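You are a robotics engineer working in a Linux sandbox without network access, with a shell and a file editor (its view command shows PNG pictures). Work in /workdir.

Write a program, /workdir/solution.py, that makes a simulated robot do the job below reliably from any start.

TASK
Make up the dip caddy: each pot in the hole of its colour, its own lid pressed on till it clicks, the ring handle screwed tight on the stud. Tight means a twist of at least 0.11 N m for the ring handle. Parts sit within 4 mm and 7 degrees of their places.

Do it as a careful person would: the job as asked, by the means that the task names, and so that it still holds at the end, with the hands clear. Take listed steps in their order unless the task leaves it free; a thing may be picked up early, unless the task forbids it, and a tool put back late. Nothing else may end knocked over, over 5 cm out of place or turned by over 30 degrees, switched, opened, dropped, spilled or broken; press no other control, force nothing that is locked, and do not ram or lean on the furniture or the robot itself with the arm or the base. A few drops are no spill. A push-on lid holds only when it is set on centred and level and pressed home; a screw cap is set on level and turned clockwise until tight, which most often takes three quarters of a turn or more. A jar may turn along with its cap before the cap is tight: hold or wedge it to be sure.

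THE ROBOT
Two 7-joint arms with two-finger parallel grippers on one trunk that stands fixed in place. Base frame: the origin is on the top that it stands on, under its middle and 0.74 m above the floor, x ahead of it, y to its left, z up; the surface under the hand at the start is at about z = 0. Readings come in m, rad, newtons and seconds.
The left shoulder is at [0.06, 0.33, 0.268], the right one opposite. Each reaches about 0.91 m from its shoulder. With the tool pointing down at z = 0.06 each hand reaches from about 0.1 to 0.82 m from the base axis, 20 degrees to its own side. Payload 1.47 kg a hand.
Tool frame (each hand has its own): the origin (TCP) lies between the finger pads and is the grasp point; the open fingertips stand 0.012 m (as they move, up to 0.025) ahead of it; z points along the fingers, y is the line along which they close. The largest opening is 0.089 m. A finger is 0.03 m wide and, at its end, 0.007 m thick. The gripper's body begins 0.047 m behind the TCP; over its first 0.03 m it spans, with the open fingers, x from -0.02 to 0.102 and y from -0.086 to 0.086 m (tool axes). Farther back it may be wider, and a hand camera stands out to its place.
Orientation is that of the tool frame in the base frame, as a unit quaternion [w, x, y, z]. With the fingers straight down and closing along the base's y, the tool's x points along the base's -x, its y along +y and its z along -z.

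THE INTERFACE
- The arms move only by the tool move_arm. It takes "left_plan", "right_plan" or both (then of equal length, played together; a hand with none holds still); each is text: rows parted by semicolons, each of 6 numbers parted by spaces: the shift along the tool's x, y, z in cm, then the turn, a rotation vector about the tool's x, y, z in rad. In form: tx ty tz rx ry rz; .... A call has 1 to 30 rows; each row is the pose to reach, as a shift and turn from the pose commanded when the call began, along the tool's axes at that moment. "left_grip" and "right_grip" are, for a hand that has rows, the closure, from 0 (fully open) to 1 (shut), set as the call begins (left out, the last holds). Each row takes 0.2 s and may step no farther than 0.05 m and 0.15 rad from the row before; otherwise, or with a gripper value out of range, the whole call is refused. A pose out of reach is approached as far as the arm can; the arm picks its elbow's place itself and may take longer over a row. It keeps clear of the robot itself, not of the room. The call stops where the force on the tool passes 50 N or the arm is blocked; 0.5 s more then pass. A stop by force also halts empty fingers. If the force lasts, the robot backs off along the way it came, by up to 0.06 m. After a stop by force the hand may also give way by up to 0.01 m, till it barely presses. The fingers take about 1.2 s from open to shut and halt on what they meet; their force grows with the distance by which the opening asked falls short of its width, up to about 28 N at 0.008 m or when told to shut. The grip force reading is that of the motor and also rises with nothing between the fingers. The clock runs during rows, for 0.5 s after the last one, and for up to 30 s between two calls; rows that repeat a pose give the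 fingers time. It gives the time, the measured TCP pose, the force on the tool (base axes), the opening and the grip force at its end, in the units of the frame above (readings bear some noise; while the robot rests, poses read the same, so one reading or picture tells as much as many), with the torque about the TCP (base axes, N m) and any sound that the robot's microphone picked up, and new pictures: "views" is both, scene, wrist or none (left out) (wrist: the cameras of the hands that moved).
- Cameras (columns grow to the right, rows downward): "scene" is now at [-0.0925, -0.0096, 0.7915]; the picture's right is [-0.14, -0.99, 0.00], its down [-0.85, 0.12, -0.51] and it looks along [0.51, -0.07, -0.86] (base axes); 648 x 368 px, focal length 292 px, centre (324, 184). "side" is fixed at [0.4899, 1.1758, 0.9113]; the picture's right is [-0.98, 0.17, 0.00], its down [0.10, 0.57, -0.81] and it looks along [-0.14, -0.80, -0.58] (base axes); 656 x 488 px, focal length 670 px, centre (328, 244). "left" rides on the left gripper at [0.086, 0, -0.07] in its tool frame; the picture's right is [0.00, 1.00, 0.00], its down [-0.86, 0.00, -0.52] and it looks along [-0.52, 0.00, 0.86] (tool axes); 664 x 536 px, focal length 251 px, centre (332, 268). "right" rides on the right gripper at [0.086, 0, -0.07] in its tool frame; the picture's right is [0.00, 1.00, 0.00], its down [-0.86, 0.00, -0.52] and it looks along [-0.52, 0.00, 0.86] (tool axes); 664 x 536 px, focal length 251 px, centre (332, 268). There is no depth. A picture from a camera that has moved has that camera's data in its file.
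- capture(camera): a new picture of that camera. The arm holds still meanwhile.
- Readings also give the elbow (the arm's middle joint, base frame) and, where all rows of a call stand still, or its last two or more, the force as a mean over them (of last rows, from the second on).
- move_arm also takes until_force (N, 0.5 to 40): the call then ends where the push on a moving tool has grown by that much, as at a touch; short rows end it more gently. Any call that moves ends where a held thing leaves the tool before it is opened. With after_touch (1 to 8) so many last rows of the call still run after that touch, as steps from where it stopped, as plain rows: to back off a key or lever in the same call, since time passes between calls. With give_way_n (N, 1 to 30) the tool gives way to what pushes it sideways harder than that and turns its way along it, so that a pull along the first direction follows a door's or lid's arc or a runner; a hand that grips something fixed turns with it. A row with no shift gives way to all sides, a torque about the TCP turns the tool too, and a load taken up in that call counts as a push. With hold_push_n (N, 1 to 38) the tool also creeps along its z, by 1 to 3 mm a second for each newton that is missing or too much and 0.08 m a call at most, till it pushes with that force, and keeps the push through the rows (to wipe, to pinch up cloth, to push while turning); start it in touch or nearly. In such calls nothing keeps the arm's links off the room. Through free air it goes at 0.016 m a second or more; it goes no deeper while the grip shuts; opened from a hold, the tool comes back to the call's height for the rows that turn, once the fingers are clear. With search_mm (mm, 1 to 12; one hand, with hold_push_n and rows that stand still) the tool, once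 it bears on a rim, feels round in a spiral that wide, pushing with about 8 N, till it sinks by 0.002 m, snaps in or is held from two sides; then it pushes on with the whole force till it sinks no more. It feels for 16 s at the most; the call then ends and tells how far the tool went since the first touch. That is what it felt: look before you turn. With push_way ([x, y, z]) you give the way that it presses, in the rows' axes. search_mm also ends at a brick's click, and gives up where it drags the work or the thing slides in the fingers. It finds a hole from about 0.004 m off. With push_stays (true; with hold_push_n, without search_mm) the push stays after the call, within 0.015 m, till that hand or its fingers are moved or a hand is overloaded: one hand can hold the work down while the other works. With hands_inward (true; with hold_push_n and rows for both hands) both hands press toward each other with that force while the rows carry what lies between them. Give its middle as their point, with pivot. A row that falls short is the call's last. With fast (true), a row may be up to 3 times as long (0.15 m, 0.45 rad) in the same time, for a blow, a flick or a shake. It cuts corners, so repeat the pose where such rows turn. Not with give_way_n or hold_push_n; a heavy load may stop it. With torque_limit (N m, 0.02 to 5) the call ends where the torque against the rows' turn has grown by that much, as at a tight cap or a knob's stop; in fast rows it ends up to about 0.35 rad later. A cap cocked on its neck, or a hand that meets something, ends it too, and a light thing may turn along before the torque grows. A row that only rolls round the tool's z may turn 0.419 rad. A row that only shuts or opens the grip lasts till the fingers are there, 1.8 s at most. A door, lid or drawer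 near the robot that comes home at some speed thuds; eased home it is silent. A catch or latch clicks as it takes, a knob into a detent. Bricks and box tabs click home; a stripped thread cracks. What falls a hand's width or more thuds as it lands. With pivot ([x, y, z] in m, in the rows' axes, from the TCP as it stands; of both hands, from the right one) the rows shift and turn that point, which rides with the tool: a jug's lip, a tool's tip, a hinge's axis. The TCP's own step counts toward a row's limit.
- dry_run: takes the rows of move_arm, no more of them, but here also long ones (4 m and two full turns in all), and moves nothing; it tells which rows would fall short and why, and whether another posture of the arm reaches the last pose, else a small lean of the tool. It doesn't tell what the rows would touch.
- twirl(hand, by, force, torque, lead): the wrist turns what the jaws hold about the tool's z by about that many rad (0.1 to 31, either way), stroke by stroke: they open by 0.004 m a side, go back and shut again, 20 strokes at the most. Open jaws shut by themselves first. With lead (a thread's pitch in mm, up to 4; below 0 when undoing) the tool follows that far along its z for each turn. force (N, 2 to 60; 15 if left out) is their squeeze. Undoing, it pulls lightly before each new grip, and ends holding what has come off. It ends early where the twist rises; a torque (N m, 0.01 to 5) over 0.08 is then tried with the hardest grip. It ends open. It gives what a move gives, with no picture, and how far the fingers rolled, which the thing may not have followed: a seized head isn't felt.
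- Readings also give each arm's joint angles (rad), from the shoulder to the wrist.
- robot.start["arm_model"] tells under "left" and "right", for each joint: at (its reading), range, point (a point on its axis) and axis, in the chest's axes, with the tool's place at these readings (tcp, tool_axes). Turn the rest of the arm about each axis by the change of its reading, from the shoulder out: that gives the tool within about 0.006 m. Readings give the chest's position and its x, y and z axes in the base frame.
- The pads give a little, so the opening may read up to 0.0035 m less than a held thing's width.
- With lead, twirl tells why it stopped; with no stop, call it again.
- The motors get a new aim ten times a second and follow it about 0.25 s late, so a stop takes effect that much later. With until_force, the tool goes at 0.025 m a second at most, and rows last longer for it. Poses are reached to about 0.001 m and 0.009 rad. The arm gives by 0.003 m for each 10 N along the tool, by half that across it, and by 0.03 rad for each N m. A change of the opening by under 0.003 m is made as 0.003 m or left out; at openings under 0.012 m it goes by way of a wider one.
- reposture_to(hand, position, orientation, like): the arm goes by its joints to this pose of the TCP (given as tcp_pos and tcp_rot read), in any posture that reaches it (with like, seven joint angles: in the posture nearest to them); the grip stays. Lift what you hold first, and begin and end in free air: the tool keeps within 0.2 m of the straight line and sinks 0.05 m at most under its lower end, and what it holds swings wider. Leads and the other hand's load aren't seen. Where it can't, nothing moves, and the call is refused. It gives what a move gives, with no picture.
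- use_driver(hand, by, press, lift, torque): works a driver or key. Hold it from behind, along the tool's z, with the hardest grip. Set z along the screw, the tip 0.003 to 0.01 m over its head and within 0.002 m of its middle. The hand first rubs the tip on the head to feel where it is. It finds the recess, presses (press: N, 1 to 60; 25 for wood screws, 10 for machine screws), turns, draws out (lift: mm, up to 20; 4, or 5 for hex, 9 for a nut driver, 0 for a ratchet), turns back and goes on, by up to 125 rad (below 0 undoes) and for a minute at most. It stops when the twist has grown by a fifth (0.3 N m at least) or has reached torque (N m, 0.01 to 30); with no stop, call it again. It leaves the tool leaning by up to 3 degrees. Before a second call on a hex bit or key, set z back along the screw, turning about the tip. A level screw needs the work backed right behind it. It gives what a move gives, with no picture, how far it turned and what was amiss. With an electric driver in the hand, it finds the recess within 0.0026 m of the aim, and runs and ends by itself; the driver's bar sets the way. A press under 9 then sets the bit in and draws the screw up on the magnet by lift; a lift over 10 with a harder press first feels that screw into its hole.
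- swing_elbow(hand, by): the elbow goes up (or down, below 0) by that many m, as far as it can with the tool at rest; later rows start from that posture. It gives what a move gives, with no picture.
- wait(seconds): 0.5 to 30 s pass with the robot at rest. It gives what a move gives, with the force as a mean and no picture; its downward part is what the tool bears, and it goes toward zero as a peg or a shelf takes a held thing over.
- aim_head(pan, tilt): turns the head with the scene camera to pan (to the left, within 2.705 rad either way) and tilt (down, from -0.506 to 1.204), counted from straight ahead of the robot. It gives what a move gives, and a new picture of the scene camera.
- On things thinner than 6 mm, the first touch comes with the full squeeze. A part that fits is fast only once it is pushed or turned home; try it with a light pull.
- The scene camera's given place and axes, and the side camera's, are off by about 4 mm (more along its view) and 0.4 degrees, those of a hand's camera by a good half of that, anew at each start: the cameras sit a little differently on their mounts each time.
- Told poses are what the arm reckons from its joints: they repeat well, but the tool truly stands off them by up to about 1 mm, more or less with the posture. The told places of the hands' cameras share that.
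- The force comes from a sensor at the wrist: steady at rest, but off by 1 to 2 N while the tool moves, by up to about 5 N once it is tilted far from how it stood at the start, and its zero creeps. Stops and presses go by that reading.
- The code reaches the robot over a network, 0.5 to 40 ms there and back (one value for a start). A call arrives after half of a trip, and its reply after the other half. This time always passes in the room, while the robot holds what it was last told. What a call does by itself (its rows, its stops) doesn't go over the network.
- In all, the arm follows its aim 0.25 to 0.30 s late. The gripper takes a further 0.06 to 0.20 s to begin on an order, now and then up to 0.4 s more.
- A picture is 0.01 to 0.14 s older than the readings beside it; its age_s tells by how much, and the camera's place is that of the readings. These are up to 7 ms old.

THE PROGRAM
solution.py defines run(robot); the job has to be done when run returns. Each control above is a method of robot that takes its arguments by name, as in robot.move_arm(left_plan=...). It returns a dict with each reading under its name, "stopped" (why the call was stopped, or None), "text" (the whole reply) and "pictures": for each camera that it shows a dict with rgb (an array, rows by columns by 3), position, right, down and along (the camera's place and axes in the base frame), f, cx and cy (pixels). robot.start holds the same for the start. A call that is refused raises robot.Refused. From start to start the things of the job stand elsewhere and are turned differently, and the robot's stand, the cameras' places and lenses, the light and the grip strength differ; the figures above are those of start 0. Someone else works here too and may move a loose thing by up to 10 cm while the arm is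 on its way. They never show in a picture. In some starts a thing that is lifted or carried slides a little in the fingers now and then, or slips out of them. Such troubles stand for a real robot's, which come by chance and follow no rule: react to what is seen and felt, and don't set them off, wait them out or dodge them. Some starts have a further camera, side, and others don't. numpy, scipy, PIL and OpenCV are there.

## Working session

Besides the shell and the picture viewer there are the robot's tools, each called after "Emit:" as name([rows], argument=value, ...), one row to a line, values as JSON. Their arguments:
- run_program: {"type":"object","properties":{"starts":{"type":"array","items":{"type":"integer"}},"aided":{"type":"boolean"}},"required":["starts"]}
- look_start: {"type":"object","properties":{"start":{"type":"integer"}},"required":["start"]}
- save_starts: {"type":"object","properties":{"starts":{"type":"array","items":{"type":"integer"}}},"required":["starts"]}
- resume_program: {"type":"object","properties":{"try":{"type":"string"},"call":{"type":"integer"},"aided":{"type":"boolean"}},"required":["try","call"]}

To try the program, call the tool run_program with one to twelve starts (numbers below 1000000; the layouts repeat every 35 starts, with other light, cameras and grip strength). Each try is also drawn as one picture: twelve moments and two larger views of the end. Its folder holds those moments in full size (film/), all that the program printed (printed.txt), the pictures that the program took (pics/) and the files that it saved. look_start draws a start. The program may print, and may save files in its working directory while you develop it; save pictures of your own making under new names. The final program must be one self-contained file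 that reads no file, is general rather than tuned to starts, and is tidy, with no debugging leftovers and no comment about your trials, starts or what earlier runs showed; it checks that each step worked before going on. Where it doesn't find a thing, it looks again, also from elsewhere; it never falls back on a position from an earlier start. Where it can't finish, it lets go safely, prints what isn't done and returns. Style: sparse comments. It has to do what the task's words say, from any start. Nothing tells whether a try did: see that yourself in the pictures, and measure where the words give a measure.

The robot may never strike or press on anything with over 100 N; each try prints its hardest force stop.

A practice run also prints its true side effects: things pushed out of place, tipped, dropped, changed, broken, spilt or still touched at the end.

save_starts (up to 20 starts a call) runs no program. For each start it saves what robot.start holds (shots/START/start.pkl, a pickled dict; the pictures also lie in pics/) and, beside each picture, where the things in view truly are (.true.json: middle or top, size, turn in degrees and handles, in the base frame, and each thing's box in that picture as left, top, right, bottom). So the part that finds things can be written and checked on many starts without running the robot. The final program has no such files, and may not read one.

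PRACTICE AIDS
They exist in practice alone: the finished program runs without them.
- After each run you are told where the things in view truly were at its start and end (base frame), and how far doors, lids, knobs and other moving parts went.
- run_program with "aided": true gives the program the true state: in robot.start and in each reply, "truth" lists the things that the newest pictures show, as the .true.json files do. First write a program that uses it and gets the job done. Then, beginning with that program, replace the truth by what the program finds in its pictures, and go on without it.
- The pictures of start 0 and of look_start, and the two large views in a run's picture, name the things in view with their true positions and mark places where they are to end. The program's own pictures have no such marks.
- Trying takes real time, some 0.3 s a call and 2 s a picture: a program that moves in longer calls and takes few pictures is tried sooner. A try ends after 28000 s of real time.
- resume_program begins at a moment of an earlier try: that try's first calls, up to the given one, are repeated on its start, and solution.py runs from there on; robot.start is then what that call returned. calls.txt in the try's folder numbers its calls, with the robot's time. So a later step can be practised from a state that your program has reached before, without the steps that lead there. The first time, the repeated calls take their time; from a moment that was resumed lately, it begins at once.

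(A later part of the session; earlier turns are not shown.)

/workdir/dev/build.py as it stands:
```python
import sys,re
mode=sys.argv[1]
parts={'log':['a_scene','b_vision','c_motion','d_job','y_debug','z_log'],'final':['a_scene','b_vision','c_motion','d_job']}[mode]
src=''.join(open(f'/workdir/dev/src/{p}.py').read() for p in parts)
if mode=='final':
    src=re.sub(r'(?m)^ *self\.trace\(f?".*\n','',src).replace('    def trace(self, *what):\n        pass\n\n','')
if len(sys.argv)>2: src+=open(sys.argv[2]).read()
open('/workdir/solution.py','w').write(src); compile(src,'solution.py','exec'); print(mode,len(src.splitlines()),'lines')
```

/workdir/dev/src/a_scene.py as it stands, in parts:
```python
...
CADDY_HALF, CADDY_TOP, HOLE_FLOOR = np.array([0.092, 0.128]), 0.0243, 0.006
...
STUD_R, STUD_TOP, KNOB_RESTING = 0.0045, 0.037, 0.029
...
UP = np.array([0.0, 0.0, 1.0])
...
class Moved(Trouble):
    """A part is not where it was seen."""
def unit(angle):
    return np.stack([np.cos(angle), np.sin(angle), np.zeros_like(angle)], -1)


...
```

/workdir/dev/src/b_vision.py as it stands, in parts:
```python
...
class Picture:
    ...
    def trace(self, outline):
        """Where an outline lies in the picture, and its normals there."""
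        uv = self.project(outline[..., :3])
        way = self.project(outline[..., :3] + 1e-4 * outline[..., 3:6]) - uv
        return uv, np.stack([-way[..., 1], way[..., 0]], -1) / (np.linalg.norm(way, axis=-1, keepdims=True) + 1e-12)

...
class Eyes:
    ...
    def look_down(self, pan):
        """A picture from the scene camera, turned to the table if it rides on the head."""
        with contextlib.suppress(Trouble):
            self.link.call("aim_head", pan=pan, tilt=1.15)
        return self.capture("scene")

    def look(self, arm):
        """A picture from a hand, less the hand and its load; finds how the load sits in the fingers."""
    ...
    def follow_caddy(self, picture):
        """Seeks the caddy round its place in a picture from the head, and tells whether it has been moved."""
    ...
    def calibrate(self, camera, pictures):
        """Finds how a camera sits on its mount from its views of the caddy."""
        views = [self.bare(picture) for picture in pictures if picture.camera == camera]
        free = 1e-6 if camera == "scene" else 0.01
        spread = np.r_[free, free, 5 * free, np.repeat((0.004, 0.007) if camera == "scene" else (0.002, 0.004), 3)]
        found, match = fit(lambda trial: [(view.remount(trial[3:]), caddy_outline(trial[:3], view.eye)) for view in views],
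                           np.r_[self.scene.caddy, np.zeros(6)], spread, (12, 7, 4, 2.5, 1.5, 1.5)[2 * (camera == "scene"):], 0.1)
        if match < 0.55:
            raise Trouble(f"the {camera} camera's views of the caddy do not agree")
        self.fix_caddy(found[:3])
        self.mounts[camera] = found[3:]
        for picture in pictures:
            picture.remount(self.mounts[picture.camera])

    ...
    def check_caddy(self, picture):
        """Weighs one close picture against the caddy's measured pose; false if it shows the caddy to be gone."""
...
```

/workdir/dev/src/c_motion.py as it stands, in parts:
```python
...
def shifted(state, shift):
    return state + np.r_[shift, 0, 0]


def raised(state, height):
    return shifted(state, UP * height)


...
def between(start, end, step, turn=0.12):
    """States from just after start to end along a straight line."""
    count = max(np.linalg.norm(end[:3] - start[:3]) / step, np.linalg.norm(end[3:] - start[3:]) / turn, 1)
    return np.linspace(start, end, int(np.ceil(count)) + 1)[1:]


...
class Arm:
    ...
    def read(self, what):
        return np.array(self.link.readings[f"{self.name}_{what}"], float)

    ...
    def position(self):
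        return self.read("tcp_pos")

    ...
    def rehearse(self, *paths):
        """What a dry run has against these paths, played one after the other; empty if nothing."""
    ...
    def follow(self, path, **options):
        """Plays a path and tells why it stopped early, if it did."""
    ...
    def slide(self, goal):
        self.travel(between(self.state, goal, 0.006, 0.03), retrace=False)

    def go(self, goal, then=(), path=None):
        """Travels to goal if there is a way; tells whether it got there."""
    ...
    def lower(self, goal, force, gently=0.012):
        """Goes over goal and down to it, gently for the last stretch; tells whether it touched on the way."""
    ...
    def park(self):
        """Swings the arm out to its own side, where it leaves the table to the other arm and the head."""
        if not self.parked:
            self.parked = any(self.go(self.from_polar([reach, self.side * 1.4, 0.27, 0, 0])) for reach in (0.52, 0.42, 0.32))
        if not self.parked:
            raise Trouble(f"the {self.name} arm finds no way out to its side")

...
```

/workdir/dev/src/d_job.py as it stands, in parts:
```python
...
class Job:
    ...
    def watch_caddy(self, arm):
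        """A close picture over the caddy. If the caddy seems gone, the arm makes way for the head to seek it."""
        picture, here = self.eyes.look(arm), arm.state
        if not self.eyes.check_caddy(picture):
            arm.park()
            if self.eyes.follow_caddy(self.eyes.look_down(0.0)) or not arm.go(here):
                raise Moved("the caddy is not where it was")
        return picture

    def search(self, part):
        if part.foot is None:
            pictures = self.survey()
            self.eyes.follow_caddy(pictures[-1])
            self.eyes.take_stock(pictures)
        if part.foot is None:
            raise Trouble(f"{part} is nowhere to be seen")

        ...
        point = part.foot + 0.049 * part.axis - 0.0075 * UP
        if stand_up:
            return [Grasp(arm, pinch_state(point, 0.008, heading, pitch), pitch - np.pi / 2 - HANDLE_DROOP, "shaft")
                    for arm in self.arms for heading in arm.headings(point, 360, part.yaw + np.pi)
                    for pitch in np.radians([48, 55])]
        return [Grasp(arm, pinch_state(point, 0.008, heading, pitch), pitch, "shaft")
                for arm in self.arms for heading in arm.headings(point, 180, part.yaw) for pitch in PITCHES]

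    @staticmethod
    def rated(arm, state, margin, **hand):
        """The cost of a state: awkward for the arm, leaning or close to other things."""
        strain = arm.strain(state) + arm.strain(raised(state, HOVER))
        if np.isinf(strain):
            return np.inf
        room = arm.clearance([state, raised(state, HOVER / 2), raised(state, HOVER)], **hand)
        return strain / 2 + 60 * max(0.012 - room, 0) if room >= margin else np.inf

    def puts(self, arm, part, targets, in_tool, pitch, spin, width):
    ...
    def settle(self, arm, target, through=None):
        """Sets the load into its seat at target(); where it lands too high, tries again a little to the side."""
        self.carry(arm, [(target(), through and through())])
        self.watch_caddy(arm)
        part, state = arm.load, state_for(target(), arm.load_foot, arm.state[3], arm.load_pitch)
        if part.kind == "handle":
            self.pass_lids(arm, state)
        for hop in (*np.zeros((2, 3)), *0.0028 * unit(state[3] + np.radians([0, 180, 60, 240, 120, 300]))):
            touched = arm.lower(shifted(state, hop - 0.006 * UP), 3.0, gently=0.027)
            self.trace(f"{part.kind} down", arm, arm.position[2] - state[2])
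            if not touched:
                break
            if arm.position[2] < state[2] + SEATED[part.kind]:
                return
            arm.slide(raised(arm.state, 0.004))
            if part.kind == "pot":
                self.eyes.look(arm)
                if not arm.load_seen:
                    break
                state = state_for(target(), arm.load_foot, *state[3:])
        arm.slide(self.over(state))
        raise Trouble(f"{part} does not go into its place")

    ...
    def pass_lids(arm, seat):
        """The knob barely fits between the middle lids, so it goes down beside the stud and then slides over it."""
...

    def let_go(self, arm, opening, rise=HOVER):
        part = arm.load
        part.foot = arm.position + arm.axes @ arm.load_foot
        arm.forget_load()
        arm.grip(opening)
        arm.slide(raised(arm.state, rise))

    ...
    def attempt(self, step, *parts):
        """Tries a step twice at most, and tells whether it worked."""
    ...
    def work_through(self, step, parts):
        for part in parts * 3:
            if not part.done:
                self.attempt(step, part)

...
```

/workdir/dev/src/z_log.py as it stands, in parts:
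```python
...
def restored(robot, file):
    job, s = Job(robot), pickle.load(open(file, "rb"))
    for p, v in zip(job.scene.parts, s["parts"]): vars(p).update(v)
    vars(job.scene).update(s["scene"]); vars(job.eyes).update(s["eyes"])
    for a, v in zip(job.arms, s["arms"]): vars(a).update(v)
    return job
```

```bash
cd /workdir && cp -r dev/src dev/src_bak5 && python3 - <<'E'
import re
p='dev/src/b_vision.py'; s=open(p).read()
s=s.replace("""        if match < 0.55:
            return False
        if np.linalg.norm((pose - self.anchor)""","""        if match < 0.47:
            return False
        if np.linalg.norm((pose - self.anchor)""")
open(p,'w').write(s)
p='dev/src/d_job.py'; s=open(p).read()
old=s[s.index("        picture, here = self.eyes.look(arm), arm.state"):s.index("    def search(self, part):")]
s=s.replace(old,'''        picture, here = self.eyes.look(arm), arm.state
        if self.eyes.check_caddy(picture):
            return picture
        arm.park()
        if self.eyes.follow_caddy(self.eyes.look_down(0.0)) or not arm.go(here):
            raise Moved("the caddy is not where it was")
        return self.eyes.look(arm)

''')
s=s.replace('''        if part.kind == "handle":
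            self.pass_lids(arm, state)
''','''        if part.kind == "handle":
            state = self.pass_lids(arm, state)
''')
old=s[s.index("    @staticmethod\n    def pass_lids"):s.index("    def let_go(")]
s=s.replace(old,'''    def pass_lids(self, arm, seat):
        """Brings the knob over the stud from beside it, as it barely fits between the lids, and gives its seat anew.

        The knob does not show on the dark caddy, so it touches down first to feel how the ring sits in the fingers.
        """
        entries = [shifted(seat, side * 0.04 * unit(seat[3]) + (CADDY_TOP - KNOB_RESTING) * UP) for side in (1, -1)]
        entry = min(entries, key=lambda entry: bool(arm.rehearse(between(arm.state, entry, 0.01))))
        if not arm.lower(raised(entry, -0.008), 3.0, gently=0.024) or arm.position[2] > entry[2] + 0.008:
            arm.slide(self.over(entry))
            raise Moved(f"{arm.load} has slid in the fingers")
        slid = arm.position[2] - entry[2]
        self.trace("handle felt", arm, slid)
        arm.load_foot -= slid * UP @ arm.axes
        over = raised(seat, slid + STUD_TOP - KNOB_RESTING + 0.0045)
        arm.follow(np.vstack([between(arm.state, np.r_[entry[:2], over[2:]], 0.02),
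                              between(np.r_[entry[:2], over[2:]], over, 0.0025)]))
        return raised(seat, slid)

''')
open(p,'w').write(s)
E
grep -n "took the ring" runs/034_start134/log.txt; ls runs/034_start134/states | tail -4; awk '$2>=666 && $2<=669' runs/034_start134/calls.txt; for s in 126 128; do ls runs/034_start$s/states | tail -1; done
```

```text
145:688 took the ring handle right r 0.36 twist -167 pitch 48 w 0.008 dry 103 real 850
148:718 took the ring handle right r 0.58 twist -16 pitch 0 w 0.0056 dry 106 real 882
0627.0_yellow_lid.pkl
0667.8_ring_handle.pkl
0783.4_ring_handle.pkl
0866.9_ring_handle.pkl
406 666.2 s move_arm
407 667.0 s move_arm
408 667.8 s move_arm
409 668.0 s dry_run
410 668.1 s dry_run
0566.8_ring_handle.pkl
0466.1_ring_handle.pkl
```

```bash
cd /workdir && cat > /tmp/res.py <<'E'


def run(robot):
    job = restored(robot, "/workdir/runs/034_start134/states/0667.8_ring_handle.pkl")
    job.work_through(job.mount_handle, [job.scene.handle])
    for arm in job.arms:
        job.attempt(arm.park)
    print(job.scene.handle.done)
E
python3 dev/build.py log /tmp/res.py
```

```text
log 1795 lines
```

Emit:
resume_program(try="runs/034_start134", call=408, aided=true)

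```text
start 134: the program ran to its end; ended at 860 s after 107 calls; force stops 0; side effects: none; picture: runs/035_start134/film.png
truly, at the start (base frame, m): black dip caddy middle [0.242, -0.028, 0.019], turned 91.0 degrees; garlic dip pot middle [0.036, 0.174, 0.02], turned 104.0 degrees; hot dip pot middle [0.119, 0.193, 0.02], turned -157.0 degrees; herb dip pot middle [0.346, 0.403, 0.02], turned -158.0 degrees; almond dip pot middle [0.32, 0.255, 0.02], turned -24.0 degrees; gravy dip pot middle [0.22, 0.217, 0.02], turned -173.0 degrees; mustard dip pot middle [0.513, 0.223, 0.02], turned 15.0 degrees; white dip lid middle [0.207, -0.446, 0.005], turned -62.0 degrees; red dip lid middle [0.3, -0.32, 0.005], turned -71.0 degrees; green dip lid middle [0.202, -0.342, 0.005], turned 142.0 degrees; orange dip lid middle [0.391, -0.338, 0.005], turned -38.0 degrees; brown dip lid middle [0.354, -0.219, 0.005], turned 34.0 degrees; yellow dip lid middle [0.015, -0.197, 0.005], turned -29.0 degrees; ring handle middle [0.394, -0.467, 0.01], turned 80.0 degrees; leaflet middle [0.539, -0.045, 0.133], turned -93.0 degrees
truly, at the end (base frame, m): black dip caddy middle [0.241, -0.027, 0.019], turned 91.0 degrees; herb dip pot middle [0.196, 0.052, 0.026], turned 121.0 degrees; almond dip pot middle [0.287, -0.107, 0.026], turned -64.0 degrees; gravy dip pot middle [0.287, -0.027, 0.026], turned 166.0 degrees; mustard dip pot middle [0.283, 0.052, 0.026], turned -102.0 degrees; white dip lid middle [0.198, -0.108, 0.044], turned 38.0 degrees; red dip lid middle [0.196, -0.027, 0.044], turned -30.0 degrees; green dip lid middle [0.196, 0.052, 0.044], turned -147.0 degrees; orange dip lid middle [0.287, -0.098, 0.048], turned 0.0 degrees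; brown dip lid middle [0.287, -0.027, 0.044], turned 28.0 degrees; yellow dip lid middle [0.283, 0.052, 0.044], turned -69.0 degrees; ring handle middle [0.241, -0.027, 0.088], turned -89.0 degrees
True
```

View /workdir/runs/035_start134/film.png

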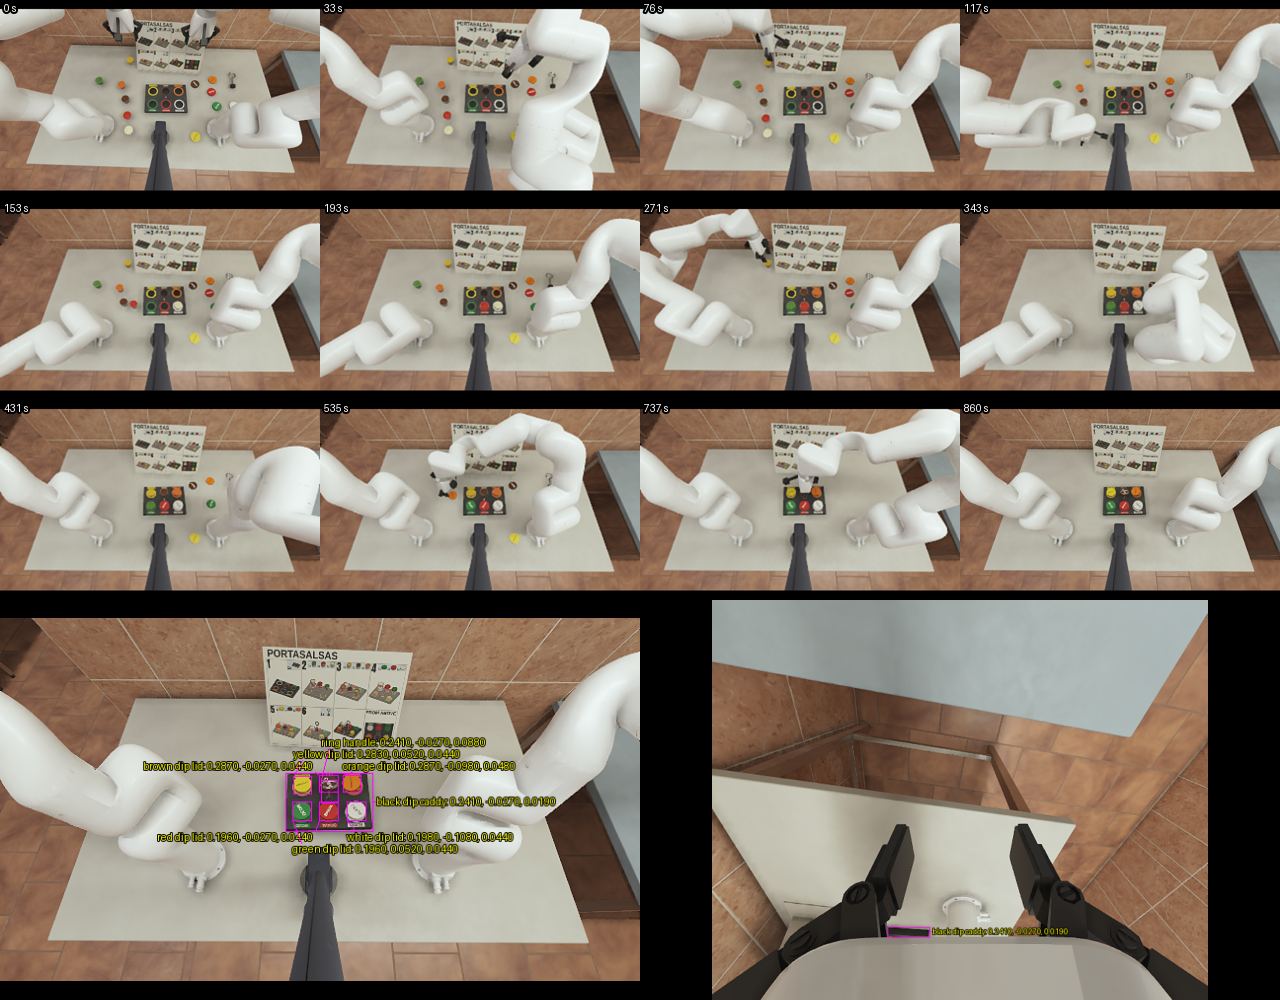

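```bash
cd /workdir && cat runs/035_start134/log.txt | cut -c1-170; sed -n 116,126p runs/034_start134/log.txt | cut -c1-170; ls runs/035_start134 runs/035_start134/film
```

```text
   find the ring handle True [ 0.3324 -0.4565  0.0158] moved [1.1 1.7 0. ] err [-0.  -0.3  0. ] tilt 97
689 took the ring handle right r 0.36 twist -167 pitch 48 w 0.008 dry 2 real 526
   load the ring handle moved [0.3 0.2 1.2] err [-1.9  1.6 -0.5] tilt 0
   find the ring handle True [ 0.3028  0.1917 -0.    ] moved [ 2.7 -1.  -0. ] err [ 0.8  0.7 -0. ] tilt 0
720 took the ring handle right r 0.58 twist -15 pitch 0 w 0.0056 dry 5 real 552
   load the ring handle moved [ 0.2 -0.   0.1] err [ 0.9  1.1 -0. ] tilt 0
   load the ring handle moved [0. 0. 0.] err [ 0.4  1.5 -6.9] tilt 1
   caddy [ 0.2  0.1 -0.7] err [-0.1  0.8]
   730 handle felt -0.0055 F [0.1 0.  0. ] M [ 0.    0.01 -0.01]
   736 handle down 0.0071 F [-0.2 -0.2  0.3] M [ 0.02 -0.01  0.  ]
   739 handle down 0.0069 F [-0.5 -0.1  0. ] M [ 0.07 -0.05  0.  ]
   743 handle down -0.0013 F [ 0.5 -1.6 -2.3] M [ 0.09 -0.04  0.02]
   752 stroke 2.13 None -0.0003 F [-2.1  1.8  1.2] M [-0.03 -0.02  0.02]
   765 stroke 5.29 None -0.0009 F [-2.5 -1.2  3. ] M [-0.01 -0.01  0.01]
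   778 stroke 8.42 None -0.0001 F [-0.7  0.1  3.8] M [-0.03  0.05  0.02]
   792 stroke 11.56 None -0.0012 F [-5.  -1.   4.2] M [-0.11  0.01  0.01]
   805 stroke 14.71 None -0.0010 F [-1.1 -2.3  4.4] M [-0.03  0.01  0.02]
   818 stroke 17.85 None -0.0003 F [-0.5  0.5  3.4] M [-0.02  0.02  0.02]
   828 stroke 18.62 stopped in row 7 (right hand): the torque grew by the amount asked; the commanded pose is now the measured one -0.0002 F [-0.8  0.  -0.2] M [ 0.05 -0.
   829 tighten 0.1200 F [-0.2  0.  -0.4] M [ 0.   -0.05  0.12]
   830 tighten 0.1400 F [-0.1 -0.3 -0.3] M [ 0.04 -0.04  0.14]
   831 tighten 0.1400 F [ 0.   0.1 -0.3] M [-0.03 -0.03  0.14]
   832 tighten 0.1500 F [ 0.2 -0.4 -0.3] M [ 0.04 -0.01  0.15]
   833 tighten 0.1500 F [ 0.3 -0.1 -0.4] M [0.01 0.01 0.15]
   834 tighten 0.1500 F [ 0.3 -0.3 -0.3] M [0.03 0.02 0.15]
   835 tighten 0.1700 F [ 0.2 -0.1 -0.5] M [0.   0.   0.17]
   836 tighten 0.1600 F [ 0.3 -0.5 -0.4] M [0.07 0.02 0.16]
   837 tighten 0.1700 F [ 0.2 -0.1 -0.5] M [0.02 0.   0.17]
   838 tighten 0.1900 F [ 0.3  0.  -0.4] M [-0.01  0.03  0.19]
   839 tighten 0.1700 F [-0.1 -0.2 -0.4] M [ 0.02 -0.04  0.17]
   840 tighten 0.1900 F [ 0.1 -0.2 -0.3] M [0.04 0.   0.19]
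   841 tighten 0.2000 F [ 0.  -0.2 -0.4] M [ 0.03 -0.02  0.2 ]
   842 tighten 0.1800 F [ 0.3 -0.2 -0.4] M [0.03 0.02 0.18]
   843 tighten 0.2000 F [ 0.1 -0.1 -0.4] M [ 0.01 -0.01  0.2 ]
   844 tighten 0.1900 F [ 0.3 -0.1 -0.5] M [0.   0.01 0.19]
   845 tighten 0.1800 F [ 0.4  0.1 -0.3] M [-0.03  0.01  0.18]
   846 tighten 0.2000 F [ 0.4 -0.1 -0.3] M [0.   0.02 0.2 ]
   847 tighten 0.1900 F [ 0.3 -0.2 -0.3] M [ 0.   -0.01  0.19]
   848 tighten 0.1900 F [ 0.3 -0.4 -0.5] M [0.03 0.   0.19]
   849 tighten 0.2200 F [ 0.1 -0.2 -0.4] M [ 0.02 -0.04  0.22]
   850 tighten 0.4200 F [ 0.2 -0.5 -0.3] M [ 0.04 -0.06  0.42]
   load the orange lid moved [ 0.5  0.5 -5.9] err [ 0.8 -0.3  0. ] tilt 0
   find the orange lid True [ 0.2798  0.1724 -0.    ] moved [ 0.   0.1 -0. ] err [-0.2  0.4 -0. ] tilt 0
562 took the orange lid left r 0.27 twist 6 pitch 0 w 0.0552 dry 90 real 706
   load the orange lid moved [ 0.1  0.7 -0.5] err [-0.2  0.4  0.2] tilt 0
   caddy [-0.3  0.2 -0.7] err [-0.6  0.9]
   570 lid down 0.0001 F [-0.2 -0.2  0.7] M [ 0.01 -0.04  0.01]
   caddy [-0.2  0.2 -0.2] err [-0.5  0.9]
   find the orange lid True [ 0.2864 -0.1054  0.041 ] moved [-0.3 -0.3  0. ] err [0.4 0.6 0. ] tilt 0
   579 press touch -0.0001 F [-0.2  0.1  1.1] M [ 0.04 -0.03  0.01]
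   581 pressed -0.0020 F [-1.2  3.1 12.7] M [0.13 0.01 0.01]
   find the brown lid True [ 0.3548 -0.2189  0.    ] moved [ 0.8 -0.9  0. ] err [0.8 0.1 0. ] tilt 0
runs/035_start134:
calls.txt
film
film.png
log.txt
meta.jsonl
moves.txt
pics
printed.txt
solution.py
states

runs/035_start134/film:
00_0s.png
01_33s.png
02_76s.png
03_117s.png
04_153s.png
05_193s.png
06_271s.png
07_343s.png
08_431s.png
09_535s.png
10_737s.png
11_860s.png
```

```bash
cd /workdir; for d in runs/03[24]_*; do echo "$(basename $d) $(grep stroke $d/log.txt | tail -1 | awk '{print $3}') : $(grep tighten $d/log.txt | awk '{printf "%d ", $3*100+.5}')"; done; grep -il crack runs/*/log.txt | head
```

```text
032_start110 18.65 : 13 15 17 16 18 19 18 20 21 20 20 20 20 19 20 19 19 25 49 
032_start114 18.62 : 12 14 15 16 16 16 18 17 17 20 19 20 21 19 21 20 18 21 19 19 35 
032_start116 18.62 : 10 14 14 13 15 14 16 17 16 18 17 18 19 17 19 18 17 19 19 17 23 47 
032_start117 18.64 : 11 14 15 14 16 17 16 16 18 18 20 19 19 19 19 20 20 18 19 35 
032_start118 18.65 : 12 15 14 17 17 17 19 18 18 20 18 17 19 18 18 20 19 19 41 
032_start119 18.69 : 11 16 16 16 18 17 18 19 17 19 19 19 19 18 19 36 
032_start120 18.60 : 11 13 13 15 14 5 16 15 16 18 19 19 21 19 18 20 19 19 20 19 19 19 40 
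032_start121 18.63 : 12 15 16 16 16 17 19 19 20 19 21 20 20 20 20 21 20 20 20 39 
032_start122 18.65 : 12 16 14 15 17 16 18 12 18 12 20 18 20 19 18 19 19 28 
032_start123 18.66 : 11 16 17 16 18 18 17 20 18 20 21 18 20 19 18 20 19 32 
032_start149 18.64 : 0 0 17 15 18 17 18 20 19 21 22 21 20 21 20 21 21 19 20 37 
032_start44 18.65 : 13 17 18 18 17 20 20 21 23 22 23 23 21 23 22 21 23 22 40 
034_start124 18.62 : 12 16 15 14 17 17 18 17 18 18 19 20 19 18 20 19 19 19 19 18 43 
034_start125 18.63 : 10 14 13 14 15 14 16 9 9 17 15 16 17 17 16 18 17 19 18 26 
034_start126 18.65 : 13 10 18 19 17 19 21 19 21 20 19 21 19 18 21 20 20 32 
034_start127 18.66 : 13 18 16 17 19 18 19 20 20 20 21 20 20 21 20 20 21 28 
034_start128 18.62 : -1 16 14 16 17 16 18 19 18 20 20 19 21 20 19 21 20 19 20 20 34 
034_start129 18.64 : 12 16 16 15 17 17 16 18 20 18 19 20 19 18 20 20 18 20 20 32 
034_start130 18.65 : 14 16 17 18 19 20 21 19 21 21 20 20 21 20 21 21 19 19 41 
034_start131 18.68 : 12 17 16 17 18 17 19 19 18 20 19 18 20 20 18 28 
034_start132 18.66 : 12 17 18 8 19 19 19 21 20 20 21 20 20 21 20 20 21 35 
034_start133 18.62 : 11 14 13 15 16 14 16 17 17 19 20 18 20 18 19 21 18 20 21 21 32 
034_start134  : 
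034_start135 18.58 : 11 14 15 15 15 17 17 16 18 18 17 18 19 17 20 21 20 22 21 20 21 21 19 22 43 
```

```bash
cd /workdir && python3 dev/build.py log
```

```text
log 1787 lines
```

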